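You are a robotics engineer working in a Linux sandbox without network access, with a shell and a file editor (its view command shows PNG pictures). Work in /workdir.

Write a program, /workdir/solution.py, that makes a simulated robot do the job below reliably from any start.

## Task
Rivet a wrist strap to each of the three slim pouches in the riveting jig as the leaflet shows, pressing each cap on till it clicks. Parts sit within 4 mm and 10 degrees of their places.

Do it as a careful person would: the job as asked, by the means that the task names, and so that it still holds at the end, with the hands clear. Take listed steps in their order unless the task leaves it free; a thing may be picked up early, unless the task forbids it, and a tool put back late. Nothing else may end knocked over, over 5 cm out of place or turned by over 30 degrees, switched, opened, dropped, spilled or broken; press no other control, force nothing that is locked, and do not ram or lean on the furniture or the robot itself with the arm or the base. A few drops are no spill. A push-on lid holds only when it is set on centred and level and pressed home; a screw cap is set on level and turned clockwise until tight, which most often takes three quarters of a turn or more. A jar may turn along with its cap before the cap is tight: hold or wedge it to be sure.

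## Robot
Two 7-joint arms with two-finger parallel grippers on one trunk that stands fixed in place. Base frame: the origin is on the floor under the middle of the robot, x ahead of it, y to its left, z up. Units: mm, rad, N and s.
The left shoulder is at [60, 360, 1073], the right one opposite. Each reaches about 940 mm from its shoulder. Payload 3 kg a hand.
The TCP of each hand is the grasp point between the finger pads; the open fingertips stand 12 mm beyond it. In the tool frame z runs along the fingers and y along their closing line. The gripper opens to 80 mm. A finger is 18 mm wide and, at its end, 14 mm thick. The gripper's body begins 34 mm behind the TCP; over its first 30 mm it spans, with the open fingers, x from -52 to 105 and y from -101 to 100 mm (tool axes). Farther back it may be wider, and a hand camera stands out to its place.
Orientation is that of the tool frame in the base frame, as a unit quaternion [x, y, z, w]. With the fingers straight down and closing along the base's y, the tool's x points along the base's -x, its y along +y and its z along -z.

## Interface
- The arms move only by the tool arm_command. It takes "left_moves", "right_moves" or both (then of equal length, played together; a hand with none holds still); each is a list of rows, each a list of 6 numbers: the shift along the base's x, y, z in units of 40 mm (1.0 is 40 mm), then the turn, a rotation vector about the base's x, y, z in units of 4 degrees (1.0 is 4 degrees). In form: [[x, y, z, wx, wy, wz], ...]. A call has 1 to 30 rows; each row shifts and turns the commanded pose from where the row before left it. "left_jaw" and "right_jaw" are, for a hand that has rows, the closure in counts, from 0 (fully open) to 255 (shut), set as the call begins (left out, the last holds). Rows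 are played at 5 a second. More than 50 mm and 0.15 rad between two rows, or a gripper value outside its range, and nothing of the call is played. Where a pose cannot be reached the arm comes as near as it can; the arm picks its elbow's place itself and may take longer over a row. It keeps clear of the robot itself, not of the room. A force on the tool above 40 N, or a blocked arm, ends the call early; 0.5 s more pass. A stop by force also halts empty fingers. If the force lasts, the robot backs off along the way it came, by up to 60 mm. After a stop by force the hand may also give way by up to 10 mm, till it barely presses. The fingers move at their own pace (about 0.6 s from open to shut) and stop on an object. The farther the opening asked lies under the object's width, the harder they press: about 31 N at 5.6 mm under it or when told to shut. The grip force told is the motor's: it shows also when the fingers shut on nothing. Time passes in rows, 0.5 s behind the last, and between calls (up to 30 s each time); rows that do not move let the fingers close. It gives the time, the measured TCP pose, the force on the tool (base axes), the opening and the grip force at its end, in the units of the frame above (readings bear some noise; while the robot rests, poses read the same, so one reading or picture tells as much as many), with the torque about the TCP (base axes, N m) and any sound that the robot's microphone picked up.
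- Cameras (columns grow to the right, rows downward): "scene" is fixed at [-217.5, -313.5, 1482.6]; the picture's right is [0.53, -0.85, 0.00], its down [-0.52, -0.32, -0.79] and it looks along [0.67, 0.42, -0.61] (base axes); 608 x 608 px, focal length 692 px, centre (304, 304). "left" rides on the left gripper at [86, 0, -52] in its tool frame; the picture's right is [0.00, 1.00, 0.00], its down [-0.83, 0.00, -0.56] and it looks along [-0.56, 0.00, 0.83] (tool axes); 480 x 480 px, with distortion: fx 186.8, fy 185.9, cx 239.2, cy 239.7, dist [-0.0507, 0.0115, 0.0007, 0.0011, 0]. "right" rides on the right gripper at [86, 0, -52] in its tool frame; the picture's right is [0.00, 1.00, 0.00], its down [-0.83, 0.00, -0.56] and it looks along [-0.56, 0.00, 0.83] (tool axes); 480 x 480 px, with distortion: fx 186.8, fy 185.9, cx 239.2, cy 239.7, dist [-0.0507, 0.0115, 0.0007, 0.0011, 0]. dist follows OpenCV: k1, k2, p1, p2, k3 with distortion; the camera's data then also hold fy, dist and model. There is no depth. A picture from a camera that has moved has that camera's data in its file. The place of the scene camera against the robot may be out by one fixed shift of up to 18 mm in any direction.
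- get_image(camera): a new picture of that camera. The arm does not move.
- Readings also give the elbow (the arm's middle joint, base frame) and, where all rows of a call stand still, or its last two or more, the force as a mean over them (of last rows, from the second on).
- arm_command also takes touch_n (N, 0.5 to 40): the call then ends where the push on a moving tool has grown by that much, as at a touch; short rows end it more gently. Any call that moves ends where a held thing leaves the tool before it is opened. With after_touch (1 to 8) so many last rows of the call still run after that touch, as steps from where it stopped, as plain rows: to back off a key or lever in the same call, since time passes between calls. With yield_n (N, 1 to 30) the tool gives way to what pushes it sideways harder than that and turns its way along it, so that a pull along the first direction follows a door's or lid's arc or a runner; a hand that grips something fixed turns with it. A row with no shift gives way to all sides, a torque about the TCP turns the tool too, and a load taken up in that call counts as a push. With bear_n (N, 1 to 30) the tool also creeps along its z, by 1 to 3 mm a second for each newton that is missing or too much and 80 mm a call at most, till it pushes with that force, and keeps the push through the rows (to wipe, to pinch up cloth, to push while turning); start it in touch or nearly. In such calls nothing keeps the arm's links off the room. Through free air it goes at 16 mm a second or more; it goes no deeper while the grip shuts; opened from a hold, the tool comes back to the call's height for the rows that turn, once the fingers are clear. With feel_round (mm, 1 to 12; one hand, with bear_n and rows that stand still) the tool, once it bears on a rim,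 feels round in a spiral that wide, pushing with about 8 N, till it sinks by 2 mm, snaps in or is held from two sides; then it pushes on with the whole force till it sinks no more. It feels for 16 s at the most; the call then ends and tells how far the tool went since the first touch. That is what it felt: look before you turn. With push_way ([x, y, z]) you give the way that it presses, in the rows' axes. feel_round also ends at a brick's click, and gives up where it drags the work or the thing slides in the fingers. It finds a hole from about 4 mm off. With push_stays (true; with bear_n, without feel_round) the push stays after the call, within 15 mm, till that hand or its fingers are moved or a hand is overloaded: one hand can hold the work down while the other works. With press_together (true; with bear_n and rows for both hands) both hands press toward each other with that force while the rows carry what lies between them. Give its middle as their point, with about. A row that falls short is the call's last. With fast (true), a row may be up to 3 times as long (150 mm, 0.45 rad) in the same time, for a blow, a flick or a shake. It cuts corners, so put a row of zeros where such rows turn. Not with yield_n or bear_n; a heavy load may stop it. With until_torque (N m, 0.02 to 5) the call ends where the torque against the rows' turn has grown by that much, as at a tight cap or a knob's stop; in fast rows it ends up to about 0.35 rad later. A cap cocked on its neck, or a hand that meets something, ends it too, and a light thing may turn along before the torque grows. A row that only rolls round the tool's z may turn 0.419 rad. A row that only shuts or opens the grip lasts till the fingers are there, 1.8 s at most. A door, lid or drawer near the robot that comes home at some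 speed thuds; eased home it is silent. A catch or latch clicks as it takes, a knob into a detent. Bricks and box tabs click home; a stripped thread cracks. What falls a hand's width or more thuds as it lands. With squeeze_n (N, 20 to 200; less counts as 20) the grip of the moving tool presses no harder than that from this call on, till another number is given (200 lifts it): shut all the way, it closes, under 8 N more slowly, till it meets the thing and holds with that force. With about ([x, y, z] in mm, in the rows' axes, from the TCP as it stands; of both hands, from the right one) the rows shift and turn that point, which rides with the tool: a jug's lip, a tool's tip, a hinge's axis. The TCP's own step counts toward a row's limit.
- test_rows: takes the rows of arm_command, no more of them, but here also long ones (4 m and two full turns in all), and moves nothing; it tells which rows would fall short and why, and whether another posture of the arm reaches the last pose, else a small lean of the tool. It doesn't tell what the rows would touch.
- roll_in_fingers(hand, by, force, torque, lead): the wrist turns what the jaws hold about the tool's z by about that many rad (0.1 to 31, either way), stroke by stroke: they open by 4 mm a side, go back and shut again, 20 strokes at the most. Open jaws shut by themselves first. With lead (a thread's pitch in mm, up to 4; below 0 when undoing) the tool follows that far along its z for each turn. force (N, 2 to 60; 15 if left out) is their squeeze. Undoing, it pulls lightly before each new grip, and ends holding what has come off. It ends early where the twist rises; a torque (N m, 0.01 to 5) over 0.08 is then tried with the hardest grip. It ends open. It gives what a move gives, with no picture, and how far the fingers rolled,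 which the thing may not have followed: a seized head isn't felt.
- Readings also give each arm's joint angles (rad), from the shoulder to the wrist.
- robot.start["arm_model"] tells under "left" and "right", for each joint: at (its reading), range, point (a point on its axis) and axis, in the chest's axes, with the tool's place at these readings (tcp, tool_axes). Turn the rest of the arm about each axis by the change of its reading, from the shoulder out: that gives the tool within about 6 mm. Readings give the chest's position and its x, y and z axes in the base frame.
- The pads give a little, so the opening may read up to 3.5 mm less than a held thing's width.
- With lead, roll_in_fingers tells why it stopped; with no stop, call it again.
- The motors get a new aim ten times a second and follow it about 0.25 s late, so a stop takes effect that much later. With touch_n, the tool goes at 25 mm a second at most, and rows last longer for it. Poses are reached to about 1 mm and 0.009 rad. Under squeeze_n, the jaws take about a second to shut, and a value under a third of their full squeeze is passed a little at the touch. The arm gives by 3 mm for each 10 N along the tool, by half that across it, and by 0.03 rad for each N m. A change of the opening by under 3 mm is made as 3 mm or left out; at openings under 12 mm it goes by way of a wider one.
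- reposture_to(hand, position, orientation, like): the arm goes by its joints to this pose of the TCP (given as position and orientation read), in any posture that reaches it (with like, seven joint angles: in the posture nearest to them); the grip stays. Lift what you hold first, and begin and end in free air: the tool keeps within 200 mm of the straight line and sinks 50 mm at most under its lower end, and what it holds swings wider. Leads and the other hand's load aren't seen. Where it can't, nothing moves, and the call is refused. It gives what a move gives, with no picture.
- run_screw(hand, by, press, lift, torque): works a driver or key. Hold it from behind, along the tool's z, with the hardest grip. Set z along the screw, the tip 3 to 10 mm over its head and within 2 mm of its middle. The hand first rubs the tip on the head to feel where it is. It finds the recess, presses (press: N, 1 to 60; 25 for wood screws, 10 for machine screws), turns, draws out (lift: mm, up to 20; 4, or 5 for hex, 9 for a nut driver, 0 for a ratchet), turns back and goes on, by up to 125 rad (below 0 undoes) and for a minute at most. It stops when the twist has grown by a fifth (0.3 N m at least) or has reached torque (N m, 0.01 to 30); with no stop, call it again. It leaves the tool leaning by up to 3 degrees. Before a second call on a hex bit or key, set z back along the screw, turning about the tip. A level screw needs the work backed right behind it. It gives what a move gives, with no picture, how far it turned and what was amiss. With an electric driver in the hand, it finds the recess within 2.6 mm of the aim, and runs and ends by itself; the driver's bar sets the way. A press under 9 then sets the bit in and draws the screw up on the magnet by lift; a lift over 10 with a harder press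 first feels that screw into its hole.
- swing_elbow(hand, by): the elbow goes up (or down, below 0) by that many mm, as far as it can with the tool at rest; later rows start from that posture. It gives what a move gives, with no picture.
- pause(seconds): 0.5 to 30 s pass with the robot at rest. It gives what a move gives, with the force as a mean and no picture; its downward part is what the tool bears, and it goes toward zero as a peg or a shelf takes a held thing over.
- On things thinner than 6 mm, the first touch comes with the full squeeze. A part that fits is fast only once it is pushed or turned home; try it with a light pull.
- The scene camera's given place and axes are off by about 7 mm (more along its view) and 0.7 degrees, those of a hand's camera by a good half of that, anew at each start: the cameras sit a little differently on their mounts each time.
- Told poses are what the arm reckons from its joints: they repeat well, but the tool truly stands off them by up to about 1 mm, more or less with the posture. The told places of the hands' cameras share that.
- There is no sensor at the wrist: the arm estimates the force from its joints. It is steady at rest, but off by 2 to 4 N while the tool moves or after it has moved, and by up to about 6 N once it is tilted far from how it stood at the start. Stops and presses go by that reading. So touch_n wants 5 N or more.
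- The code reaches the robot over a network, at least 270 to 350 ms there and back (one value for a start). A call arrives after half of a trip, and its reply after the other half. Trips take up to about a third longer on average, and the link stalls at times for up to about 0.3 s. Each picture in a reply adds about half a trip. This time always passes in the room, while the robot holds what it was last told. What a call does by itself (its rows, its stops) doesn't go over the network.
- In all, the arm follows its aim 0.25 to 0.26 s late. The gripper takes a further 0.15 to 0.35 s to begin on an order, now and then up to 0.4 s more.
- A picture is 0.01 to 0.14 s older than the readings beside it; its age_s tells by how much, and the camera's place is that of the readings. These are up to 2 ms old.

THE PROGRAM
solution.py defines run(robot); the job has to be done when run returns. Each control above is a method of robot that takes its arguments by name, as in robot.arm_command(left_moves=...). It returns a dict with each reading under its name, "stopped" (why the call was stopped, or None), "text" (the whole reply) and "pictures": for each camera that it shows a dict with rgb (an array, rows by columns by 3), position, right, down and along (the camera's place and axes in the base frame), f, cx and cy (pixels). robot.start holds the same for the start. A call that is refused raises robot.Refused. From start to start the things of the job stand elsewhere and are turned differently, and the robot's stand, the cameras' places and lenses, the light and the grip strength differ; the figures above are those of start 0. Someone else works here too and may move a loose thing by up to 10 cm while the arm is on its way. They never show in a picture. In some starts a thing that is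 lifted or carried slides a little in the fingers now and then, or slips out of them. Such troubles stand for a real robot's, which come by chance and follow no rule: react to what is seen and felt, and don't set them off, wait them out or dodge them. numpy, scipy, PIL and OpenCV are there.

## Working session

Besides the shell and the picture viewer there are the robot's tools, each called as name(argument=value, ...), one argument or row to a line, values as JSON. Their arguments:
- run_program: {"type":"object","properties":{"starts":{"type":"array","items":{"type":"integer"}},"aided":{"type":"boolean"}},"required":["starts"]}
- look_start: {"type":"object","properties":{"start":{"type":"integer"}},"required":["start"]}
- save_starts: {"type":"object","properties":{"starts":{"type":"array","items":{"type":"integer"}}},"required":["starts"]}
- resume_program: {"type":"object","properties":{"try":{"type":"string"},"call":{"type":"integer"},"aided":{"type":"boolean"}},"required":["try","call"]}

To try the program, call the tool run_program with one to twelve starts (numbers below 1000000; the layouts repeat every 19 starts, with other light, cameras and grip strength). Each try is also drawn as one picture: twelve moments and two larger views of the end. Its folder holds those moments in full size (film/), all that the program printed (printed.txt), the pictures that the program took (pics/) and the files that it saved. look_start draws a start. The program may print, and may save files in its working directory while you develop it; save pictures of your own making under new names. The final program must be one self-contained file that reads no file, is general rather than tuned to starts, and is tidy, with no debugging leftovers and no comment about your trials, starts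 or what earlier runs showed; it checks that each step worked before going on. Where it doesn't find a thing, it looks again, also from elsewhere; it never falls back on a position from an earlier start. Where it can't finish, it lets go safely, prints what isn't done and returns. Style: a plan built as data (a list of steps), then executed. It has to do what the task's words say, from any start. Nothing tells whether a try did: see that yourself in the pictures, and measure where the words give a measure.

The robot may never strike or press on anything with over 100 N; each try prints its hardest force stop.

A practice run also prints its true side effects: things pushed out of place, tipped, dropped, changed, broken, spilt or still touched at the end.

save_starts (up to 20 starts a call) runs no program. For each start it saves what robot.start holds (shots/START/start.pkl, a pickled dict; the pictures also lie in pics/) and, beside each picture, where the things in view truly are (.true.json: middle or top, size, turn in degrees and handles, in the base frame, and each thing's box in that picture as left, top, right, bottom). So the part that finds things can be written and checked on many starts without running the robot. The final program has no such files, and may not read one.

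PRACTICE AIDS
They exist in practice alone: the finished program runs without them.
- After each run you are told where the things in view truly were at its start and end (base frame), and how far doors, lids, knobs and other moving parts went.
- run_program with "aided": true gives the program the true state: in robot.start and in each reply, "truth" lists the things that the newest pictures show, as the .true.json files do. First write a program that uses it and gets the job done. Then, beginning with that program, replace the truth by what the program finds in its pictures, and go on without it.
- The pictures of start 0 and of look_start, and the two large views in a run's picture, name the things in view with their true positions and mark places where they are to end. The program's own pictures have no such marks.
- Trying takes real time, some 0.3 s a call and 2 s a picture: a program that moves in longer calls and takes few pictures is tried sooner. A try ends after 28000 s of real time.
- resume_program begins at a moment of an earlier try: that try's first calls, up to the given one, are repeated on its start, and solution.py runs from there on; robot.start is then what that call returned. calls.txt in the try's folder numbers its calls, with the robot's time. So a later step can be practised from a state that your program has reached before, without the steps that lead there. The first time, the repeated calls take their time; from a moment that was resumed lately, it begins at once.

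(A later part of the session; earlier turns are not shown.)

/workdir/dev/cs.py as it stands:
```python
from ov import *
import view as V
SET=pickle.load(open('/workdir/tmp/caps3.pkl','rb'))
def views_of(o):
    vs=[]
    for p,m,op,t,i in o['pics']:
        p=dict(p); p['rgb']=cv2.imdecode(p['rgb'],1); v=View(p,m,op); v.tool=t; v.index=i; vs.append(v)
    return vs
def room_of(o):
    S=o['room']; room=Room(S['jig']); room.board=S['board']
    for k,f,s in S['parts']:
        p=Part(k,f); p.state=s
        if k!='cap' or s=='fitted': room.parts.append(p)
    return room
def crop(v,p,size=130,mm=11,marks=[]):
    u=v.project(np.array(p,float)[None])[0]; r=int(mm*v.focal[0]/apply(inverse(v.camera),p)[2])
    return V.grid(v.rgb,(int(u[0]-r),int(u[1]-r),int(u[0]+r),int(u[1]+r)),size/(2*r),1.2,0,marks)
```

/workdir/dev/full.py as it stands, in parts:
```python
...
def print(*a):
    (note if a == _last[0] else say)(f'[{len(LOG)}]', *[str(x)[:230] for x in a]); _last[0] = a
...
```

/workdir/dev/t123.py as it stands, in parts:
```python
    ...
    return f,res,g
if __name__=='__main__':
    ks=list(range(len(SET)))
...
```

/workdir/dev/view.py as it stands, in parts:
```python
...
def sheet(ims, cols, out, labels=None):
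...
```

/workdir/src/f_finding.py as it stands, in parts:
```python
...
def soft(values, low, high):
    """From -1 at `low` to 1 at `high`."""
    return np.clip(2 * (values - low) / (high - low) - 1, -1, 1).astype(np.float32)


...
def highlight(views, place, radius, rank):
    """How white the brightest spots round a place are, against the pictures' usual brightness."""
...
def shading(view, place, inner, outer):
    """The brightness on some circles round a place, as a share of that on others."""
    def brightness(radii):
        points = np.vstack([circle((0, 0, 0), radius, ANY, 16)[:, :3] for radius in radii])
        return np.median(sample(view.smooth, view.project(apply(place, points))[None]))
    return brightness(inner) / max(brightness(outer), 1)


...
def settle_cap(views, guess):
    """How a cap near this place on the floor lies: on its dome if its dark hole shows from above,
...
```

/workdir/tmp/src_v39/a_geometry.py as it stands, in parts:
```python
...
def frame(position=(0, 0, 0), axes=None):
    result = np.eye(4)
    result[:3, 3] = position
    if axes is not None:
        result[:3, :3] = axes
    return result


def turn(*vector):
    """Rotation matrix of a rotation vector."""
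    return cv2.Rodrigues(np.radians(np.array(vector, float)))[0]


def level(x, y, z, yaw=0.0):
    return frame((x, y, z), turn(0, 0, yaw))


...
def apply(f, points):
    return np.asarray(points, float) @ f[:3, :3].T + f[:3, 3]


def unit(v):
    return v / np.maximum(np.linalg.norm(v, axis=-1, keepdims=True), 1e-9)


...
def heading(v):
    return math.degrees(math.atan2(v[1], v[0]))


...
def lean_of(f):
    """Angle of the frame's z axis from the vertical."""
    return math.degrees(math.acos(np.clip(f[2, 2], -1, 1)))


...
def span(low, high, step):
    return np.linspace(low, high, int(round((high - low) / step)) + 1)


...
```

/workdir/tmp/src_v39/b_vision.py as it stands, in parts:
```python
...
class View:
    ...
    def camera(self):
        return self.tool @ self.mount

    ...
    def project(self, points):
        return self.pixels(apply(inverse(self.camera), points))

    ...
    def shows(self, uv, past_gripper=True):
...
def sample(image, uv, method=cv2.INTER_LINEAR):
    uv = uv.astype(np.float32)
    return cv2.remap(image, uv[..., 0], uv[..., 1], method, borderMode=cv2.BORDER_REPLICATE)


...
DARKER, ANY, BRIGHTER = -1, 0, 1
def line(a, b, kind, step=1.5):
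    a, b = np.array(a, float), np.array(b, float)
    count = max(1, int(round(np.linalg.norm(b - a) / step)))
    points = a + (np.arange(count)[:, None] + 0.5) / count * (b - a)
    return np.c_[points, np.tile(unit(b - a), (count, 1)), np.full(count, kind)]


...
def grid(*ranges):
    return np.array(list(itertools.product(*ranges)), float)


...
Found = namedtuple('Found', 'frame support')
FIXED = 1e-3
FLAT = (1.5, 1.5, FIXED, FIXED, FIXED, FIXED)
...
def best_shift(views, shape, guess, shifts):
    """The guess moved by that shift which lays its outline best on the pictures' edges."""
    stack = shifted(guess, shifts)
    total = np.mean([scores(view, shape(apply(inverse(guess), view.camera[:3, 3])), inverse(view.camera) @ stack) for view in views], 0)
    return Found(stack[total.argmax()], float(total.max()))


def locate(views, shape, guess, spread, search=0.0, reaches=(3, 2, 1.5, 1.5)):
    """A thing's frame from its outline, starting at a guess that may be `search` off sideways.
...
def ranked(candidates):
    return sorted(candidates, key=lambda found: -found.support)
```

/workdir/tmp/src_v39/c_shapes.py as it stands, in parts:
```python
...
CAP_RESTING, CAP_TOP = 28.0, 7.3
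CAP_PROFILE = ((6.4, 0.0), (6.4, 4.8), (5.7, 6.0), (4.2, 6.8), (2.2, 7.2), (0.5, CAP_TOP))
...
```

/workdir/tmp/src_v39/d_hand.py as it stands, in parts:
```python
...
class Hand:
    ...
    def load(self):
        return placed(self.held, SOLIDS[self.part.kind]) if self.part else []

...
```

```bash
cd /workdir/dev && cat > t124.py <<'EOF'
from t122 import *
R=pickle.load(open('/workdir/tmp/t123.pkl','rb'))
ims=[];lab=[]
for k in (235,236,169,203):
    o=SET[k]; f,res,g=R[k]
    print(k,o['guess'],g,o['pos'],o['lean'],o['sup'],'now',f.frame[:3,3].round(1),round(lean_of(f.frame)),f.support,[(round(a,2),b.round(1),round(c)) for a,b,c in res])
    for v in views_of(o):
        ims.append(crop(v,res[2][1],size=260,mm=14)); lab.append(f"{k} cam {(v.camera[:3,3]-res[2][1]).round()}")
sheet(ims,3,'a.png',lab)
EOF
python t124.py; grep -n "cap" ../runs/043_start149/notes.txt | grep -v "^  fit" | tail -30
```

```text
235 [ 327.65 -198.35  741.37] [ 327.65 -198.35  740.02] [ 324.32 -197.76  743.78] 8 0.5381423506433815 now [ 324.3 -197.8  743.5] 6 0.5321307590800661 [(np.float64(0.66), array([ 327.2, -198.4,  746.4]), 0), (np.float64(0.39), array([ 323.6, -196.8,  743.9]), -90), (np.float64(0.78), array([ 326.2, -197.8,  746.4]), -20)]
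236 [318.    65.38 740.02] [318.    65.38 740.02] [322.8   65.26 741.37] 102 0.7162108085256728 now [322.8  65.3 741.4] 102 0.6928700965852321 [(np.float64(0.61), array([318.5,  63.9, 746.4]), 0), (np.float64(0.28), array([319.5,  63.4, 743.9]), -90), (np.float64(0.76), array([317. ,  63.9, 746.4]), -20)]
169 [422.15 -44.18 749.09] [422.15 -44.18 749.09] [424.42 -45.3  747.76] 6 0.5494556253106068 now [420.5 -40.9 755.6] 92 0.712642699892709 [(np.float64(0.56), array([422.2, -43.7, 757.5]), 0), (np.float64(0.35), array([422.2, -43.2, 753. ]), -90), (np.float64(0.61), array([422.6, -42.7, 755.5]), 130)]
203 [323.85  77.91 740.17] [323.85  77.91 740.17] [330.61  80.7  741.65] 91 0.4560265467361811 now [328.1  79.7 738.9] 4 0.4435402252914587 [(np.float64(0.73), array([325.4,  77.4, 746.6]), 0), (np.float64(0.46), array([325.4,  76.9, 744.1]), -90), (np.float64(0.74), array([324.4,  77.4, 746.6]), -170)]
651:[519] set a cap on the right post: no cap can be got at
654:== set a cap on the right post (call 520)
676:  fit195 toppled_cap_shape pics [551, 553, 555] at [460.51 299.56 767.22] yaw -3.1 lean 98.4 moved [-0.04 -1.28  1.56] support 0.33
677:  fit196 toppled_cap_shape pics [551, 553, 555] at [462.07 301.92 768.34] yaw 24.4 lean 119.6 moved [ 1.71 -0.05 -0.32] support 0.38
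678:  fit197 toppled_cap_shape pics [551, 553, 555] at [460.99 303.23 768.38] yaw 37.6 lean 105.9 moved [ 1.2   0.27 -0.27] support 0.27
679:examined cap [451.4  301.94 772.02] -> [454.39 298.01 761.37] 0 3 0.0
685:  fit200 toppled_cap_shape pics [557, 559, 561] at [430.28 109.38 758.45] yaw 99.9 lean 95.9 moved [-0.46 -0.24  0.89] support 0.47
686:  fit201 toppled_cap_shape pics [557, 559, 561] at [430.44 104.27 759.12] yaw -59.8 lean 94.6 moved [-0.52 -0.26  0.06] support 0.38
687:  fit202 toppled_cap_shape pics [557, 559, 561] at [432.95 102.89 759.12] yaw -80.2 lean 96.0 moved [-0.93 -0.25  0.06] support 0.51
688:examined cap [435.36 106.9  767.02] -> [432.46 107.44 756.28] 0 2 0.0
694:  fit205 toppled_cap_shape pics [563, 565, 567] at [459.98 115.9  765.51] yaw 21.9 lean 105.0 moved [ 1.06  0.38 -1.71] support 0.32
695:  fit206 toppled_cap_shape pics [563, 565, 567] at [459.95 114.05 764.8 ] yaw -1.9 lean 106.2 moved [-0.17 -0.34 -0.92] support 0.30
696:  fit207 toppled_cap_shape pics [563, 565, 567] at [460.84 113.26 769.75] yaw 38.8 lean 96.4 moved [ 1.49 -1.25 -0.48] support 0.44
697:examined cap [453.34 117.44 772.02] -> [453.57 111.46 762.94] 0 4 0.0
703:  fit210 toppled_cap_shape pics [569, 571, 573] at [463.17   8.69 753.37] yaw 119.7 lean 93.6 moved [-0.13  0.04  0.85] support 0.45
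704:  fit211 toppled_cap_shape pics [569, 571, 573] at [466.26   2.96 751.63] yaw -20.3 lean 90.3 moved [-0.32 -1.    0.61] support 0.51
705:  fit212 toppled_cap_shape pics [569, 571, 573] at [466.23   3.56 752.68] yaw -32.6 lean 91.8 moved [-0.23 -0.14  0.16] support 0.56
706:examined cap [462.6    4.97 749.02] -> [465.17   5.92 745.24] 0 4 0.0
712:  fit215 toppled_cap_shape pics [575, 577, 579] at [472.54 -46.38 752.15] yaw -59.7 lean 93.0 moved [ 0.1  -0.21  0.54] support 0.50
713:  fit216 toppled_cap_shape pics [575, 577, 579] at [472.68 -45.46 752.16] yaw -40.7 lean 96.0 moved [-0.64 -0.03  2.06] support 0.55
714:  fit217 toppled_cap_shape pics [575, 577, 579] at [469.9  -40.94 751.93] yaw 121.6 lean 92.9 moved [0.74 0.53 0.32] support 0.49
715:examined cap [468.72 -44.52 749.02] -> [471.93 -44.2  744.32] 0 3 0.0
722:  fit220 toppled_cap_shape pics [582, 584, 586] at [479.54 -92.91 751.52] yaw 59.2 lean 96.4 moved [ 0.05 -0.33  2.04] support 0.44
723:  fit221 toppled_cap_shape pics [582, 584, 586] at [479.88 -93.86 749.63] yaw 37.8 lean 99.4 moved [ 0.5  -0.55  0.15] support 0.56
724:  fit222 toppled_cap_shape pics [582, 584, 586] at [479.91 -94.16 749.7 ] yaw 21.9 lean 98.3 moved [-0.03  0.14  0.22] support 0.61
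725:examined cap [474.84 -94.01 749.02] -> [478.86 -95.28 742.19] 0 2 0.0
726:[587] set a cap on the right post: no cap can be got at
729:== set a cap on the right post (call 588)
730:[588] set a cap on the right post: no cap can be got at
732:[588] Not done: set a cap on the right post; press the right cap till it clicks
```

View /workdir/tmp/a.png

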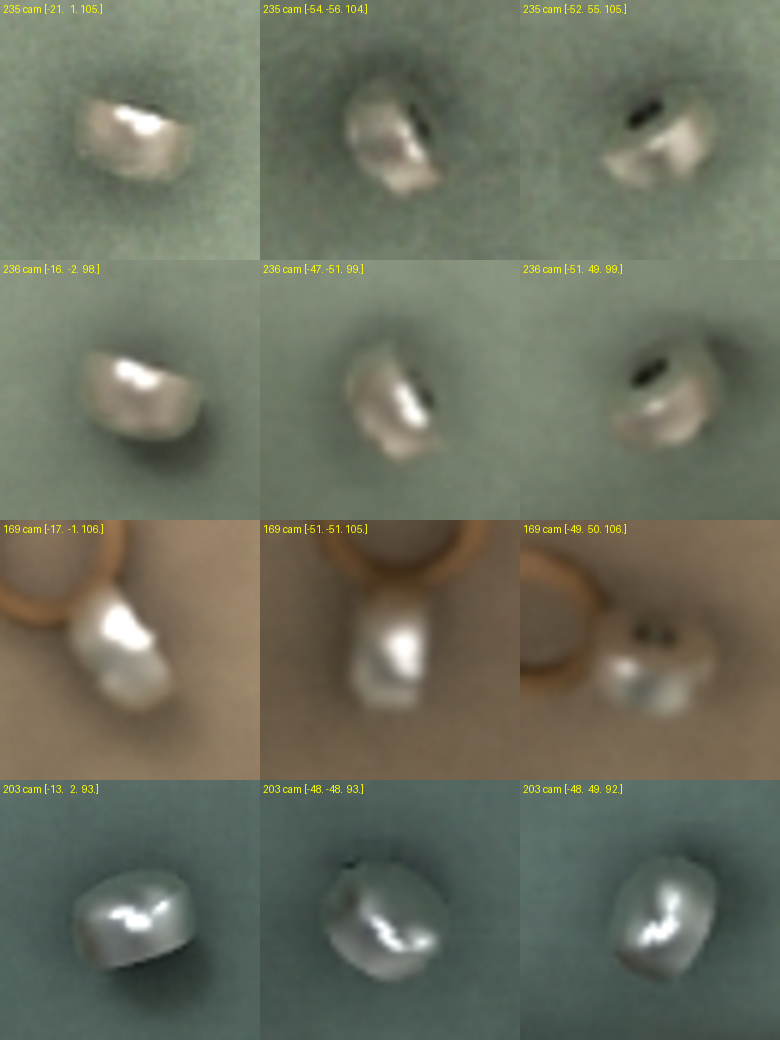

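```bash
cd /workdir/dev && sed -n 95,140p ../src/c_shapes.py && cat > t125.py <<'EOF'
from cs import *
import time
from multiprocessing import Pool
CAP_MIDDLE = np.array([0, 0, 3.4])

def cap_skin():
    path = np.array([(0, 0), *CAP_PROFILE, (0, CAP_TOP)], float)
    rows = np.vstack([line((a[0], 0, a[1]), (b[0], 0, b[1]), ANY, 0.3) for a, b in zip(path, path[1:])])
    spins = np.array([turn(0, 0, angle).T for angle in span(0, 357.5, 2.5)])
    return ((rows[:, :3] - CAP_MIDDLE) @ spins).reshape(-1, 3), (rows[:, [5, 4, 3]] * (1, 1, -1) @ spins).reshape(-1, 3)

def mirror_image(skin, axes, screen):
    points, normals = (rows @ axes.T for rows in skin)
    toward = normals @ screen[:, 2]
    value = (soft(2 * toward * normals[:, 2] - screen[2, 2], -0.1, 0.25) + 1) / 2
    value[np.linalg.norm(skin[0] + CAP_MIDDLE, axis=1) < 2.2] = -1
    column, row = np.round(2 * points[toward > 0] @ screen[:, :2] + 20).astype(int).T
    image = np.zeros((41, 41), np.float32)
    image[row, column] = value[toward > 0]
    return cv2.GaussianBlur(image, (0, 0), 1.0)

def steel_image(view, place, screen):
    steps = span(-24, 24, 0.5)
    uv = view.project(place + steps[:, None] * screen[:, 0] + steps[:, None, None] * screen[:, 1])
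    logs = np.log(sample(view.smooth, uv) + 4)
    logs -= np.median(logs[22:-22, 22:-22], axis=(0, 1))
    light = logs.mean(-1)
    steel = np.tanh(np.linalg.norm(logs - light[..., None], axis=-1) / 0.07 + np.maximum(light, 0) / 0.3)
    hole = (soft(cv2.morphologyEx(light, cv2.MORPH_BLACKHAT, np.ones((13, 13), np.uint8)), 0.2, 0.6) + 1) / 2
    return ((steel * (1 - hole) - hole) * view.shows(uv)).astype(np.float32)

def likeness(views, guess):
    lies = [(turn(0, 0, 0), 3.4)] + [(turn(0, 0, azimuth) @ turn(0, 90, 0), 6.4) for azimuth in span(0, 350, 10)]
    skin, place, shifts = cap_skin(), guess[:3, 3], grid(span(-9, 9, 0.5), span(-9, 9, 0.5), span(-10, 14, 1))
    total = np.tile(-0.012 * np.minimum(np.abs(shifts[:, 2]), 4), (len(lies), 1))
    for view in views:
        ray = view.camera[:3, 3] - place
        right = unit(np.cross(view.camera[:3, 1], -ray))
        screen = np.c_[right, np.cross(unit(ray), right), unit(ray)]
        seen = steel_image(view, place, screen)
        for scores, (axes, height) in zip(total, lies):
            agreement = cv2.matchTemplate(seen, mirror_image(skin, axes, screen), cv2.TM_CCOEFF_NORMED)
            local = (shifts + (0, 0, height)) @ screen
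            uv = 2 * local[:, :2] / (1 - local[:, 2:] / np.linalg.norm(ray)) + len(agreement) // 2
            scores += sample(agreement, uv.reshape(-1, 25, 2)).ravel() / len(views)
    found = [Found(frame(place + shifts[scores.argmax()] + (0, 0, height), axes) @ frame(-CAP_MIDDLE), scores.max()) for scores, (axes, height) in zip(total, lies)]
    return found[0], ranked(found[1:])[0]

def one(k):
    o=SET[k]; vs=views_of(o); room=room_of(o)
    g=o['guess'].copy()
    t0=time.time(); up,side=likeness(vs,level(*g)); dt=time.time()-t0
    outs=[locate(vs,toppled_cap_shape,side.frame,sp,0,re) for sp,re in (((0.3,1.5,1.5,15,FIXED,FIXED),(2,2,1.5,1.5)),((0.3,1.0,1.0,8,FIXED,FIXED),(3,2,1.5,1.5)))]
    return up,side,outs,highlight(vs,apply(side.frame,(0,0,3.5)),4,90),dt
if __name__=='__main__':
    ks=list(range(len(SET)))
    with Pool(2) as P: R=P.map(one,ks)
    pickle.dump(R,open('/workdir/tmp/t125.pkl','wb'))
    print('time',np.mean([r[-1] for r in R]))
    for k,(up,side,outs,hl,dt) in zip(ks,R):
        o=SET[k]; t=o['true']; tc=t and (0 if t['tilt']<45 else 1 if t['tilt']>135 else 2)
        if tc==2 or (side.support>up.support-0.06 and side.support>0.5):
            ref=np.array(t['centre']) if t else 0
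            print(k,o['run'][:12],len(o['pics']),'true',tc if t else 'F' if o['aided'] else '?',t and t['yaw'],'tm',round(up.support,2),round(side.support,2),'hl',round(hl,2),*[f"| {round(heading(f.frame[:3,2]))} {(apply(f.frame,(0,0,3.65))-ref).round(1)} {f.support:.2f}" for f in [side]+outs])
EOF
time python t125.py
```

```text
def lying_post_shape(eye):
    """The stem and the wall of the head, which shine; the head's faces mirror the table."""
    toward = unit(np.array([eye[0], eye[1], 0.0]))
    side = 2.0 * np.array([-toward[1], toward[0], 0.0])
    path = [sign * side + (0, 0, z) for sign, z in ((1, POST_HEAD + 1), (1, POST_LENGTH), (-1, POST_LENGTH), (-1, POST_HEAD + 1))]
    stem = np.vstack([line(a, b, BRIGHTER, 1.0) for a, b in zip(path, path[1:])])
    wall = np.vstack([circle((0, 0, 0.5), 5.3, BRIGHTER, 36), circle((0, 0, POST_HEAD), 6.0, BRIGHTER, 36) * (1, 1, 1, -1, -1, -1, 1)])
    return np.vstack([wall[wall[:, :3] @ toward > 1.5], stem[~crosses(stem[:, :3], eye, 6.3, 0, POST_HEAD)]])


def board_shape(eye):
    x, y, z = BOARD
    edges = polyline([(-x, -y), (x, -y), (x, y), (-x, y), (-x, -y)], z, ANY, 5)
    return skirted(edges, eye, z)


def underside_shape(eye):
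    """The cap's flat underside with the hole in it."""
    return np.vstack([circle((0, 0, 0), radius, kind, 24) * (1, -1, 1, 1, -1, 1, 1) for radius, kind in ((6.4, ANY), (2.2, DARKER))])


def toppled_cap_shape(eye):
    outline = silhouette(CAP_PROFILE, eye)
    return np.vstack([outline, underside_shape(eye)]) if unit(eye)[2] < -0.3 else outline


def cap_shape(eye):
    """From above, only the dome stands out against what lies behind it."""
    outline = toppled_cap_shape(eye)
    return outline[outline[:, 2] > 3.0] if unit(eye)[2] > 0.2 else outline


def dome_shape(eye):
    """The part of the cap that mirrors the ceiling; its wall mirrors the floor."""
    return silhouette(((6.15, 5.2), *CAP_PROFILE[2:]), eye)


def gripped_cap_shape(eye):
    """Over the dark tab the whole cap stands out."""
    outline = silhouette(CAP_PROFILE, eye)
    outline[:, 6] = BRIGHTER
    return outline


def two_faced(shape):
time 0.16637375413394365
5 028_start89 3 true F None tm 0.69 0.75 hl 0.94 | 180 [ 343.2 -115.3  738.7] 0.75 | 178 [ 342.8 -114.1  738.5] 0.10 | 174 [ 342.7 -115.7  738.6] 0.09
17 028_start90 3 true F None tm 0.77 0.83 hl 1.15 | 180 [292.4 -64.8 736.5] 0.83 | 178 [292.6 -63.4 736.5] 0.11 | 177 [292.6 -63.5 736.5] 0.10
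32 029_start108 3 true ? None tm 0.7 0.79 hl 0.76 | 170 [403.8 526.  736.4] 0.79 | 176 [402.9 525.3 736.4] 0.08 | 175 [402.9 525.3 736.3] 0.08
35 029_start108 3 true ? None tm 0.64 0.74 hl 0.94 | 170 [ 343.1 -114.7  736.4] 0.74 | 164 [ 343.3 -115.6  736.3] 0.13 | 166 [ 343.5 -114.9  736.4] 0.12
60 032_start101 3 true F None tm 0.65 0.63 hl 0.46 | -90 [ 600.4 -141.   755.2] 0.63 | -98 [ 600.2 -140.5  755.4] 0.33 | -100 [ 600.4 -140.5  755.3] 0.33
78 032_start108 3 true F None tm 0.64 0.62 hl 0.44 | 120 [ 602.2 -238.7  752.4] 0.62 | 121 [ 602.3 -238.8  752.4] 0.40 | 113 [ 603.2 -238.6  752.6] 0.44
105 032_start85 3 true F None tm 0.62 0.64 hl 0.5 | 100 [ 625.2 -124.1  753.5] 0.64 | 92 [ 626.  -124.   753.4] 0.43 | 91 [ 626.  -124.1  753.4] 0.42
110 032_start85 3 true F None tm 0.71 0.66 hl 0.53 | -70 [ 615.6 -224.6  752.5] 0.66 | -64 [ 616.2 -223.8  752.4] 0.48 | -64 [ 616.2 -223.8  752.5] 0.48
114 032_start86 3 true F None tm 0.55 0.67 hl 0.87 | 160 [393.9 -15.2 737. ] 0.67 | 167 [393.4 -15.5 736.9] 0.14 | 165 [393.3 -15.6 736.9] 0.14
119 032_start86 3 true F None tm 0.63 0.65 hl 0.5 | 100 [ 652.7 -164.1  754. ] 0.65 | 90 [ 653.4 -163.6  754.5] 0.45 | 89 [ 653.5 -163.7  754.5] 0.46
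126 032_start86 3 true F None tm 0.67 0.64 hl 0.57 | 120 [ 639.3 -211.6  754. ] 0.64 | 119 [ 639.6 -212.2  753.9] 0.38 | 120 [ 640.  -211.9  754. ] 0.36
135 032_start88 3 true F None tm 0.55 0.64 hl 0.96 | 170 [343.   35.3 737.5] 0.64 | 171 [343.2  35.6 737.3] 0.08 | 170 [343.3  35.6 737.3] 0.09
138 032_start88 3 true F None tm 0.71 0.66 hl 0.71 | -140 [515.7   5.1 755.5] 0.66 | -139 [514.5   6.1 755.8] 0.30 | -142 [515.9   7.7 755.1] 0.41
164 032_start91 3 true F None tm 0.66 0.67 hl 0.6 | 140 [ 464.2 -165.2  755.5] 0.67 | 147 [ 463.8 -164.9  755.7] 0.28 | 145 [ 464.8 -164.5  755.3] 0.24
165 032_start91 3 true F None tm 0.62 0.66 hl 0.55 | -70 [ 476.3 -118.   754.5] 0.66 | -61 [ 476.3 -118.1  754.9] 0.46 | -60 [ 476.3 -118.1  755. ] 0.48
167 032_start91 3 true F None tm 0.7 0.64 hl 0.39 | 180 [485.3 -68.7 755.5] 0.64 | 174 [486.2 -68.5 754.9] 0.52 | 174 [486.2 -68.5 754.9] 0.51
169 032_start92 3 true 2 -143.0 tm 0.58 0.6 hl 2.21 | 130 [-0.5  2.5  0.5] 0.60 | 128 [-0.7  2.1 -0.2] 0.38 | 130 [-0.4  2.  -0.7] 0.42
171 032_start92 3 true F None tm 0.75 0.7 hl 0.74 | -140 [460.8   2.8 755.5] 0.70 | -139 [460.9   3.  755.7] 0.22 | -147 [461.    3.1 755.6] 0.28
172 032_start92 3 true F None tm 0.7 0.68 hl 0.66 | -130 [467.5 -46.8 755.5] 0.68 | -134 [467.  -46.9 755.8] 0.28 | -137 [468.8 -46.1 754.7] 0.48
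174 032_start92 3 true 2 -143.0 tm 0.61 0.62 hl 1.85 | 130 [-0.   2.5  0.5] 0.62 | 127 [-0.7  1.8 -0.4] 0.40 | 135 [-0.5  1.5 -0.6] 0.38
202 034_start0 3 true 2 -69.0 tm 0.75 0.73 hl 1.83 | -160 [-0.9  0.3  0.6] 0.73 | -165 [-0.8  0.   1. ] 0.80 | -164 [-0.8  0.   1. ] 0.80
203 034_start0 3 true 2 -69.0 tm 0.75 0.74 hl 1.86 | -170 [-0.9  0.9  0.6] 0.74 | -165 [-0.5  0.1  0.7] 0.80 | -165 [-0.5  0.1  0.7] 0.81
204 034_start0 3 true 2 -69.0 tm 0.73 0.72 hl 1.76 | -160 [-1.1  0.3  0.6] 0.72 | -165 [-0.7  0.   0.8] 0.80 | -165 [-0.7  0.   0.8] 0.79
205 034_start0 3 true 2 -69.0 tm 0.71 0.7 hl 1.89 | -160 [-1.1  0.3  0.6] 0.70 | -165 [-0.7 -0.1  0.9] 0.76 | -165 [-0.7 -0.1  0.9] 0.76
206 034_start0 3 true 2 -29.0 tm 0.81 0.79 hl 1.82 | -140 [-4.   1.8  1.4] 0.79 | -129 [-2.3  1.6  0.7] 0.52 | -120 [-1.9  1.2  0.5] 0.57
209 034_start1 3 true 1 127.0 tm 0.5 0.51 hl 0.87 | 80 [0.2 3.4 2.1] 0.51 | 79 [0.9 2.9 2.8] 0.36 | 76 [0.7 2.9 2.8] 0.35
214 034_start10 3 true F None tm 0.78 0.84 hl 0.93 | 170 [391.9 -15.2 737.6] 0.84 | 166 [392.  -15.2 737.5] 0.07 | 173 [391.8 -15.6 737.5] 0.07
219 034_start10 3 true F None tm 0.68 0.64 hl 0.48 | -130 [ 673.8 -193.6  752.6] 0.64 | -131 [ 673.5 -192.6  752.5] 0.28 | -128 [ 674. -193.  753.] 0.35
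220 034_start10 3 true 2 -149.0 tm 0.67 0.73 hl 1.75 | -60 [-2.1  0.7  0.9] 0.73 | -67 [-2.5  0.   0.7] 0.54 | -67 [-2.5  0.   0.8] 0.52
221 034_start10 3 true 2 -149.0 tm 0.67 0.74 hl 1.68 | -60 [-2.1  0.7  0.9] 0.74 | -65 [-2.4  0.1  0.7] 0.58 | -67 [-2.5  0.1  0.8] 0.58
222 034_start3 3 true 2 -24.0 tm 0.82 0.77 hl 1.85 | -140 [-2.5  0.5  1.7] 0.77 | -135 [-1.3 -0.5  2. ] 0.32 | -123 [-0.6  0.4  1.4] 0.45
225 034_start4 3 true 2 143.0 tm 0.81 0.75 hl 1.94 | -140 [-3.   1.8  1.6] 0.75 | -126 [-1.   1.7  0.9] 0.59 | -125 [-0.9  1.6  0.9] 0.61
229 034_start9 3 true 2 -10.0 tm 0.83 0.75 hl 2.0 | -120 [-2.7  1.3  0.2] 0.75 | -122 [-1.7  1.3  0.2] 0.58 | -110 [-1.1  1.2 -0.2] 0.68
235 043_start149 3 true ? None tm 0.68 0.76 hl 1.21 | -20 [ 325.9 -197.9  747.8] 0.76 | -10 [ 326.5 -198.   746.9] 0.50 | -12 [ 326.5 -198.1  746.9] 0.51
236 043_start149 3 true ? None tm 0.63 0.76 hl 1.51 | -20 [317.2  63.8 746.4] 0.76 | -24 [317.2  63.6 746.2] 0.47 | -24 [317.2  63.6 746.2] 0.48
238 043_start149 3 true ? None tm 0.71 0.69 hl 0.54 | 90 [469.2 -43.8 754.4] 0.69 | 86 [469.9 -44.2 754.3] 0.37 | 90 [469.8 -44.2 754.3] 0.36
240 043_start149 3 true ? None tm 0.71 0.68 hl 0.7 | -130 [460.9   3.3 755.4] 0.68 | -129 [460.6   2.9 755.4] 0.24 | -133 [462.7   4.  754.7] 0.47
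241 043_start149 3 true ? None tm 0.75 0.7 hl 0.57 | 140 [473.1 -92.3 755.4] 0.70 | 145 [473.6 -92.5 755.6] 0.37 | 146 [473.8 -92.5 755.4] 0.36
real	0m28.503s
user	0m53.446s
sys	0m1.563s
```

```bash
cd /workdir/dev && cat > t126.py <<'EOF'
from t125 import *
def two(k):
    o=SET[k]; views=views_of(o); guess=level(*o['guess']); free=len(views)>1
    shifts = grid(span(-6, 6, 1), span(-6, 6, 1), span(-10, 12, 2) if free else [0])
    upright, upturned = (locate(views, shape, best_shift(views, shape, start, shifts).frame, (1.5, 1.5, 1.5, lean, lean, FIXED) if free else FLAT)
                         for shape, start, lean in ((dome_shape, guess, 3), (underside_shape, guess @ frame((0, 0, CAP_TOP), turn(180, 0, 0)), 5)))
    sh=min(shading(view, upturned.frame, (0.6, 1.2), (3.6, 4.4, 5.2)) for view in views)
    return upright,upturned,sh,highlight(views,apply(upright.frame,(0,0,3.5)),4,90),settle_cap(views,guess)
if __name__=='__main__':
    ks=list(range(len(SET)))
    with Pool(2) as P: Q=P.map(two,ks)
    pickle.dump(Q,open('/workdir/tmp/t126.pkl','wb'))
    R=pickle.load(open('/workdir/tmp/t125.pkl','rb'))
    for k,(up,side,outs,hl,dt),(U,D,sh,hu,old) in zip(ks,R,Q):
        o=SET[k]; t=o['true']; tc=t and (0 if t['tilt']<45 else 1 if t['tilt']>135 else 2)
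        if tc==2 or (side.support>up.support-0.15 and side.support>0.45 and hl>1.05) or (tc==1 and not (D.support>0.58 and sh<0.7)):
            print(k,o['run'][:12],len(o['pics']),'true',tc if t else 'F' if o['aided'] else '?','tm',round(up.support,2),round(side.support,2),'edge',round(U.support,2),round(outs[1].support,2),'under',round(D.support,2),round(sh,2),'hl',round(hu,2),round(hl,2),'dz',round(up.frame[2,3]-o['guess'][2],1),round(U.frame[2,3]-o['guess'][2],1),'old',round(lean_of(old.frame)),round(old.support,2))
EOF
time python t126.py
```

```text
17 028_start90 3 true F tm 0.77 0.83 edge 0.13 0.1 under 0.11 0.92 hl 1.06 1.15 dz -6.0 -5.2 old 0 0.0
86 032_start83 3 true 1 tm 0.3 0.36 edge 0.38 0.42 under 0.4 0.66 hl 1.89 1.91 dz 0.0 0.6 old 92 0.53
100 032_start85 3 true 1 tm 0.62 0.44 edge 0.91 0.47 under 0.49 0.72 hl 0.92 0.88 dz 1.0 2.1 old 2 0.0
103 032_start85 3 true 1 tm 0.65 0.43 edge 0.9 0.32 under 0.72 0.7 hl 1.03 1.02 dz 1.0 2.1 old 1 0.0
169 032_start92 3 true 2 tm 0.58 0.6 edge 0.53 0.42 under 0.38 0.73 hl 1.39 2.21 dz 6.0 -1.3 old 92 0.69
174 032_start92 3 true 2 tm 0.61 0.62 edge 0.5 0.38 under 0.35 0.68 hl 1.32 1.85 dz 6.0 -0.8 old 90 0.65
182 033_start108 3 true 1 tm 0.66 0.5 edge 0.73 0.46 under 0.55 0.46 hl 1.02 0.93 dz 0.0 1.7 old 2 0.0
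192 033_start108 3 true 1 tm 0.6 0.4 edge 0.74 0.45 under 0.56 0.52 hl 0.92 0.9 dz 1.0 2.0 old 1 0.0
199 033_start108 3 true 1 tm 0.72 0.48 edge 0.85 0.39 under 0.68 0.74 hl 1.04 1.01 dz 1.0 2.3 old 3 0.0
202 034_start0 3 true 2 tm 0.75 0.73 edge 0.49 0.8 under 0.33 0.68 hl 1.67 1.83 dz 3.0 -1.8 old 88 0.6
203 034_start0 3 true 2 tm 0.75 0.74 edge 0.42 0.81 under 0.31 0.64 hl 1.64 1.86 dz 3.0 -1.4 old 91 0.53
204 034_start0 3 true 2 tm 0.73 0.72 edge 0.41 0.79 under 0.45 0.65 hl 1.4 1.76 dz 3.0 -2.7 old 96 0.6
205 034_start0 3 true 2 tm 0.71 0.7 edge 0.54 0.76 under 0.4 0.63 hl 1.88 1.89 dz 3.0 1.0 old 89 0.83
206 034_start0 3 true 2 tm 0.81 0.79 edge 0.42 0.57 under 0.4 0.82 hl 1.79 1.82 dz 2.0 -0.2 old 93 0.77
209 034_start1 3 true 1 tm 0.5 0.51 edge 0.39 0.35 under 0.5 0.48 hl 0.83 0.87 dz 2.0 -9.2 old 10 0.0
210 034_start1 3 true 1 tm 0.16 0.26 edge 0.34 0.09 under 0.33 0.52 hl 0.8 0.79 dz 14.0 3.8 old 1 0.0
212 034_start1 3 true F tm 0.79 0.66 edge 0.72 0.41 under 0.4 1.06 hl 1.29 1.18 dz -2.0 -2.3 old 2 0.72
220 034_start10 3 true 2 tm 0.67 0.73 edge 0.36 0.52 under 0.32 0.52 hl 1.58 1.75 dz 2.0 -0.5 old 87 0.6
221 034_start10 3 true 2 tm 0.67 0.74 edge 0.37 0.58 under 0.28 0.46 hl 1.55 1.68 dz 2.0 -0.1 old 103 0.63
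222 034_start3 3 true 2 tm 0.82 0.77 edge 0.56 0.45 under 0.41 0.82 hl 1.38 1.85 dz 0.0 -5.1 old 96 0.71
225 034_start4 3 true 2 tm 0.81 0.75 edge 0.52 0.61 under 0.32 0.84 hl 1.87 1.94 dz 1.0 -2.4 old 93 0.7
229 034_start9 3 true 2 tm 0.83 0.75 edge 0.53 0.68 under 0.3 0.73 hl 1.71 2.0 dz 1.0 -2.4 old 95 0.75
235 043_start149 3 true ? tm 0.68 0.76 edge 0.55 0.51 under 0.44 0.54 hl 1.18 1.21 dz 2.0 2.4 old 8 0.55
236 043_start149 3 true ? tm 0.63 0.76 edge 0.43 0.48 under 0.35 0.52 hl 1.04 1.51 dz 3.0 -5.3 old 102 0.7
real	1m11.678s
user	2m2.220s
sys	0m13.277s
```

```bash
cd /workdir/dev && cat > t127.py <<'EOF'
from t125 import *
R=pickle.load(open('/workdir/tmp/t125.pkl','rb')); Q=pickle.load(open('/workdir/tmp/t126.pkl','rb')); T=pickle.load(open('/workdir/tmp/t123.pkl','rb'))
print('--- upturned-like')
for k,((up,side,outs,hl,dt),(U,D,sh,hu,old),(f,res,g)) in enumerate(zip(R,Q,T)):
    o=SET[k]; t=o['true']; tc=t and (0 if t['tilt']<45 else 1 if t['tilt']>135 else 2)
    s=[round(float(r[0]),2) for r in res]
    if tc==1 or (s[1]>s[0]-0.08 and s[1]>0.55) or (D.support>0.45 and sh<0.8):
        print(k,o['run'][:12],len(o['pics']),'true',tc if t else 'F' if o['aided'] else '?','tm',s,'edge',round(U.support,2),'under',round(D.support,2),'sh',round(sh,2),'hl',round(hu,2),'old',round(lean_of(old.frame)),round(old.support,2),(apply(D.frame,(0,0,3.65))-t['centre']).round(1) if t else '')
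print('--- upright with weak edges')
for k,((up,side,outs,hl,dt),(U,D,sh,hu,old)) in enumerate(zip(R,Q)):
    o=SET[k]; t=o['true']; tc=t and (0 if t['tilt']<45 else 1 if t['tilt']>135 else 2)
    if tc!=2 and U.support<0.7 and side.support>0.5 and hl>1.1: print(k,o['run'],tc,round(up.support,2),round(side.support,2),round(U.support,2),round(outs[1].support,2),round(hl,2))
EOF
python t127.py
```

```text
--- upturned-like
11 028_start89 3 true 0 tm [0.89, 0.64, 0.65] edge 0.72 under 0.51 sh 0.72 hl 1.85 old 6 0.72 [ 0.  -0.6 -3.5]
14 028_start89 3 true F tm [0.32, 0.31, 0.35] edge 0.62 under 0.51 sh 0.78 hl 0.54 old 11 0.0 
27 029_start108 1 true ? tm [0.21, 0.22, 0.35] edge 0.74 under 0.63 sh 0.73 hl 0.54 old 0 0.0 
29 029_start108 2 true ? tm [0.37, 0.3, 0.35] edge 0.62 under 0.58 sh 0.64 hl 1.21 old 173 0.58 
31 029_start108 2 true ? tm [0.37, 0.31, 0.36] edge 0.63 under 0.46 sh 0.67 hl 1.06 old 5 0.0 
38 029_start108 3 true ? tm [0.35, 0.32, 0.36] edge 0.69 under 0.55 sh 0.77 hl 0.48 old 7 0.0 
43 029_start108 3 true ? tm [0.33, 0.27, 0.33] edge 0.66 under 0.51 sh 0.8 hl 0.46 old 2 0.0 
44 029_start108 3 true ? tm [0.32, 0.29, 0.35] edge 0.55 under 0.45 sh 0.79 hl 0.41 old 4 0.0 
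45 029_start108 3 true ? tm [0.16, 0.14, 0.19] edge 0.55 under 0.52 sh 0.78 hl 0.39 old 3 0.0 
58 032_start101 3 true F tm [0.15, 0.14, 0.2] edge 0.32 under 0.47 sh 0.67 hl 0.45 old 1 0.0 
65 032_start104 3 true 0 tm [0.51, 0.36, 0.38] edge 0.74 under 0.58 sh 0.78 hl 2.12 old 7 0.74 [ 0.3 -0.2 -3.4]
70 032_start108 3 true 1 tm [0.33, 0.59, 0.26] edge 0.99 under 0.83 sh 0.63 hl 1.16 old 178 0.83 [-0.6  1.2 -0.1]
71 032_start108 3 true 1 tm [0.42, 0.77, 0.35] edge 0.87 under 0.79 sh 0.42 hl 0.73 old 176 0.79 [-0.2  0.1  0. ]
72 032_start108 3 true 1 tm [0.4, 0.79, 0.38] edge 0.92 under 0.83 sh 0.4 hl 0.78 old 177 0.83 [-0.1  0.3 -0.2]
75 032_start108 3 true 1 tm [0.48, 0.75, 0.34] edge 0.89 under 0.75 sh 0.39 hl 0.78 old 177 0.75 [-0.2  0.2  0.1]
80 032_start108 3 true 1 tm [0.58, 0.82, 0.43] edge 0.98 under 0.93 sh 0.52 hl 0.81 old 177 0.93 [-0.2  0.3 -0.2]
81 032_start108 3 true 1 tm [0.37, 0.76, 0.35] edge 0.93 under 0.9 sh 0.33 hl 0.83 old 176 0.9 [-0.2  0.1  0.4]
83 032_start83 3 true 1 tm [0.54, 0.82, 0.42] edge 0.93 under 0.86 sh 0.57 hl 1.18 old 177 0.86 [-0.1 -0.4  0.5]
84 032_start83 3 true 1 tm [0.5, 0.65, 0.35] edge 0.94 under 0.84 sh 0.5 hl 1.24 old 178 0.84 [ 0.3 -0.8  0.1]
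85 032_start83 3 true 1 tm [0.41, 0.78, 0.41] edge 0.99 under 0.94 sh 0.39 hl 1.36 old 179 0.94 [ 0.  -0.6  0.4]
86 032_start83 3 true 1 tm [0.33, 0.53, 0.38] edge 0.38 under 0.4 sh 0.66 hl 1.89 old 92 0.53 [ 3.7 -6.4 -8.4]
87 032_start83 3 true 1 tm [0.56, 0.86, 0.41] edge 0.85 under 0.9 sh 0.37 hl 1.04 old 177 0.9 [0.3 0.  0.1]
88 032_start83 3 true 1 tm [0.6, 0.78, 0.42] edge 0.83 under 0.79 sh 0.56 hl 1.07 old 176 0.79 [0.3 0.  0.3]
89 032_start83 3 true 1 tm [0.68, 0.74, 0.49] edge 0.9 under 0.81 sh 0.59 hl 1.05 old 178 0.81 [-0.2  0.1  0.7]
97 032_start85 3 true 0 tm [0.38, 0.32, 0.34] edge 0.79 under 0.61 sh 0.74 hl 1.69 old 5 0.79 [ 0.6 -0.8 -3. ]
98 032_start85 3 true 1 tm [0.56, 0.75, 0.37] edge 1.0 under 0.83 sh 0.6 hl 1.19 old 176 0.83 [ 0.  -1.   0.4]
99 032_start85 3 true 1 tm [0.54, 0.77, 0.41] edge 0.99 under 0.92 sh 0.38 hl 1.18 old 178 0.92 [ 0.5 -1.  -0.1]
100 032_start85 3 true 1 tm [0.62, 0.67, 0.45] edge 0.91 under 0.49 sh 0.72 hl 0.92 old 2 0.0 [ 4.7  4.1 -9.3]
101 032_start85 3 true 1 tm [0.46, 0.75, 0.31] edge 0.86 under 0.81 sh 0.45 hl 0.86 old 177 0.81 [-0.6 -1.3  0.1]
103 032_start85 3 true 1 tm [0.68, 0.79, 0.43] edge 0.9 under 0.72 sh 0.7 hl 1.03 old 1 0.0 [-0.5 -1.  -0. ]
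109 032_start85 3 true 1 tm [0.64, 0.72, 0.46] edge 0.8 under 0.66 sh 0.43 hl 0.89 old 176 0.66 [-0.5 -1.   0.1]
112 032_start85 3 true 1 tm [0.67, 0.74, 0.49] edge 0.82 under 0.71 sh 0.49 hl 0.89 old 178 0.71 [-0.5 -1.2 -0.6]
121 032_start86 3 true 1 tm [0.73, 0.82, 0.48] edge 0.78 under 0.71 sh 0.68 hl 0.87 old 178 0.71 [0.2 0.1 0.3]
124 032_start86 3 true 1 tm [0.55, 0.84, 0.44] edge 0.72 under 0.67 sh 0.38 hl 0.88 old 178 0.67 [0.  0.3 0.4]
127 032_start86 3 true 1 tm [0.8, 0.77, 0.55] edge 0.89 under 0.59 sh 0.65 hl 1.05 old 177 0.59 [0.1 0.3 0.2]
129 032_start88 3 true 0 tm [0.53, 0.46, 0.38] edge 0.82 under 0.61 sh 0.54 hl 2.17 old 171 0.61 [ 7.3  5.5 -1. ]
134 032_start88 3 true F tm [0.23, 0.23, 0.27] edge 0.47 under 0.46 sh 0.64 hl 0.32 old 5 0.0 
136 032_start88 3 true F tm [0.17, 0.21, 0.22] edge 0.48 under 0.46 sh 0.52 hl 0.51 old 7 0.0 
137 032_start88 3 true F tm [0.18, 0.13, 0.26] edge 0.44 under 0.48 sh 0.79 hl 0.3 old 1 0.0 
150 032_start89 3 true 1 tm [0.56, 0.72, 0.37] edge 0.99 under 0.75 sh 0.6 hl 1.15 old 177 0.75 [0.1 0.3 0.1]
159 032_start91 2 true F tm [0.24, 0.15, 0.3] edge 0.58 under 0.46 sh 0.75 hl 0.47 old 13 0.0 
163 032_start91 3 true F tm [0.14, 0.13, 0.23] edge 0.37 under 0.49 sh 0.3 hl 0.47 old 1 0.0 
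179 033_start108 3 true 1 tm [0.21, 0.6, 0.24] edge 0.92 under 0.85 sh 0.45 hl 1.13 old 178 0.85 [-0.6  1.2 -0.2]
180 033_start108 3 true 1 tm [0.62, 0.79, 0.48] edge 0.86 under 0.76 sh 0.43 hl 0.95 old 175 0.76 [-0.9  0.7  0.3]
181 033_start108 3 true 1 tm [0.69, 0.76, 0.47] edge 0.8 under 0.69 sh 0.61 hl 0.95 old 178 0.69 [-0.4  0.7 -0. ]
182 033_start108 3 true 1 tm [0.7, 0.77, 0.51] edge 0.73 under 0.55 sh 0.46 hl 1.02 old 2 0.0 [-0.3  0.3 -0.7]
183 033_start108 3 true 1 tm [0.72, 0.76, 0.49] edge 0.78 under 0.7 sh 0.6 hl 0.96 old 179 0.7 [-0.5  0.5 -0.5]
184 033_start108 3 true 1 tm [0.58, 0.76, 0.39] edge 0.77 under 0.66 sh 0.57 hl 0.94 old 177 0.66 [-0.5  0.4  0.5]
185 033_start108 3 true 1 tm [0.65, 0.79, 0.42] edge 0.8 under 0.69 sh 0.63 hl 0.97 old 177 0.69 [-1.1  1.1  0.3]
186 033_start108 3 true 1 tm [0.74, 0.75, 0.53] edge 0.72 under 0.64 sh 0.54 hl 1.0 old 179 0.64 [-0.6  1.1 -0.5]
187 033_start108 3 true 1 tm [0.69, 0.8, 0.48] edge 0.77 under 0.68 sh 0.5 hl 0.93 old 177 0.68 [-0.2  0.3  0.1]
188 033_start108 3 true 1 tm [0.66, 0.81, 0.46] edge 0.8 under 0.76 sh 0.51 hl 0.92 old 178 0.76 [-1.1  0.7  0. ]
189 033_start108 3 true 1 tm [0.72, 0.78, 0.49] edge 0.77 under 0.63 sh 0.54 hl 0.98 old 176 0.63 [-0.7  0.7  0. ]
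190 033_start108 3 true 1 tm [0.7, 0.77, 0.45] edge 0.9 under 0.68 sh 0.6 hl 1.01 old 178 0.68 [-0.2  0.9 -0.1]
191 033_start108 3 true 1 tm [0.68, 0.8, 0.49] edge 0.85 under 0.74 sh 0.48 hl 0.99 old 176 0.74 [-0.4  0.7  0. ]
192 033_start108 3 true 1 tm [0.65, 0.78, 0.42] edge 0.74 under 0.56 sh 0.52 hl 0.92 old 1 0.0 [-0.5  0.8 -0.4]
193 033_start108 3 true 1 tm [0.65, 0.77, 0.44] edge 0.83 under 0.73 sh 0.59 hl 0.93 old 178 0.73 [-0.3  0.7  0.1]
194 033_start108 3 true 1 tm [0.71, 0.77, 0.49] edge 0.71 under 0.63 sh 0.5 hl 0.94 old 177 0.63 [-0.3  0.2  0.5]
195 033_start108 3 true 1 tm [0.67, 0.81, 0.45] edge 0.85 under 0.82 sh 0.59 hl 0.91 old 178 0.82 [-0.3  1.1 -0.1]
196 033_start108 3 true 1 tm [0.65, 0.79, 0.41] edge 0.72 under 0.65 sh 0.56 hl 0.94 old 175 0.65 [-0.9  0.7  0. ]
197 033_start108 3 true 1 tm [0.77, 0.74, 0.51] edge 0.8 under 0.62 sh 0.69 hl 0.96 old 177 0.62 [-0.4  0.2  0.2]
198 033_start108 3 true 1 tm [0.69, 0.78, 0.49] edge 0.78 under 0.66 sh 0.53 hl 0.94 old 177 0.66 [-0.7  0.3  0.2]
199 033_start108 3 true 1 tm [0.76, 0.75, 0.51] edge 0.85 under 0.68 sh 0.74 hl 1.04 old 3 0.0 [-0.7  0.1  0.1]
200 033_start108 3 true 1 tm [0.67, 0.76, 0.48] edge 0.81 under 0.63 sh 0.52 hl 0.93 old 178 0.63 [-0.7  0.1 -0. ]
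201 033_start108 3 true 1 tm [0.73, 0.76, 0.49] edge 0.8 under 0.65 sh 0.67 hl 1.0 old 178 0.65 [ 0.2  0.5 -0.2]
204 034_start0 3 true 2 tm [0.71, 0.43, 0.72] edge 0.41 under 0.45 sh 0.65 hl 1.4 old 96 0.6 [ 4.7  3.1 -6.9]
208 034_start0 3 true 0 tm [0.88, 0.63, 0.67] edge 0.71 under 0.46 sh 0.73 hl 1.95 old 7 0.71 [-1.   0.4 -3.8]
209 034_start1 3 true 1 tm [0.51, 0.37, 0.52] edge 0.39 under 0.5 sh 0.48 hl 0.83 old 10 0.0 [  5.8   4.7 -10.7]
210 034_start1 3 true 1 tm [0.17, 0.33, 0.26] edge 0.34 under 0.33 sh 0.52 hl 0.8 old 1 0.0 [-0.6  0.4 -1.4]
223 034_start3 3 true 0 tm [0.89, 0.66, 0.64] edge 0.78 under 0.49 sh 0.73 hl 1.62 old 9 0.78 [-1.7 -0.  -2.3]
224 034_start3 3 true 0 tm [0.88, 0.66, 0.64] edge 0.71 under 0.54 sh 0.7 hl 1.68 old 7 0.71 [-0.4  0.2 -2.8]
226 034_start4 3 true 0 tm [0.86, 0.63, 0.65] edge 0.73 under 0.48 sh 0.75 hl 1.85 old 7 0.73 [-0.5  0.8 -3.8]
228 034_start4 3 true 0 tm [0.88, 0.63, 0.68] edge 0.81 under 0.5 sh 0.77 hl 1.94 old 8 0.81 [-1.   0.3 -4.1]
230 034_start9 3 true 0 tm [0.88, 0.66, 0.63] edge 0.72 under 0.49 sh 0.68 hl 1.79 old 7 0.72 [-0.5 -0.3 -3.8]
231 034_start9 3 true 0 tm [0.87, 0.64, 0.64] edge 0.65 under 0.46 sh 0.7 hl 1.74 old 7 0.65 [-0.   0.3 -3.8]
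234 043_start149 3 true ? tm [0.67, 0.76, 0.53] edge 0.95 under 0.8 sh 0.43 hl 0.93 old 178 0.8 
--- upright with weak edges
3 028_start87 0 0.82 0.6 0.6 0.54 2.5
12 028_start89 0 0.82 0.57 0.7 0.35 2.5
17 028_start90 None 0.77 0.83 0.13 0.1 1.15
21 028_start91 0 0.88 0.61 0.61 0.44 1.97
67 032_start104 0 0.84 0.59 0.65 0.31 2.64
132 032_start88 0 0.88 0.62 0.68 0.25 2.49
144 032_start88 0 0.86 0.58 0.68 0.52 1.86
151 032_start89 0 0.88 0.61 0.69 0.25 2.05
156 032_start91 0 0.9 0.65 0.65 0.5 1.85
157 032_start91 0 0.9 0.63 0.67 0.32 1.76
207 034_start0 0 0.86 0.64 0.66 0.39 2.04
211 034_start1 None 0.81 0.64 0.6 0.3 1.2
231 034_start9 0 0.86 0.63 0.65 0.42 1.75
235 043_start149 None 0.68 0.76 0.55 0.51 1.21
236 043_start149 None 0.63 0.76 0.43 0.48 1.51
```

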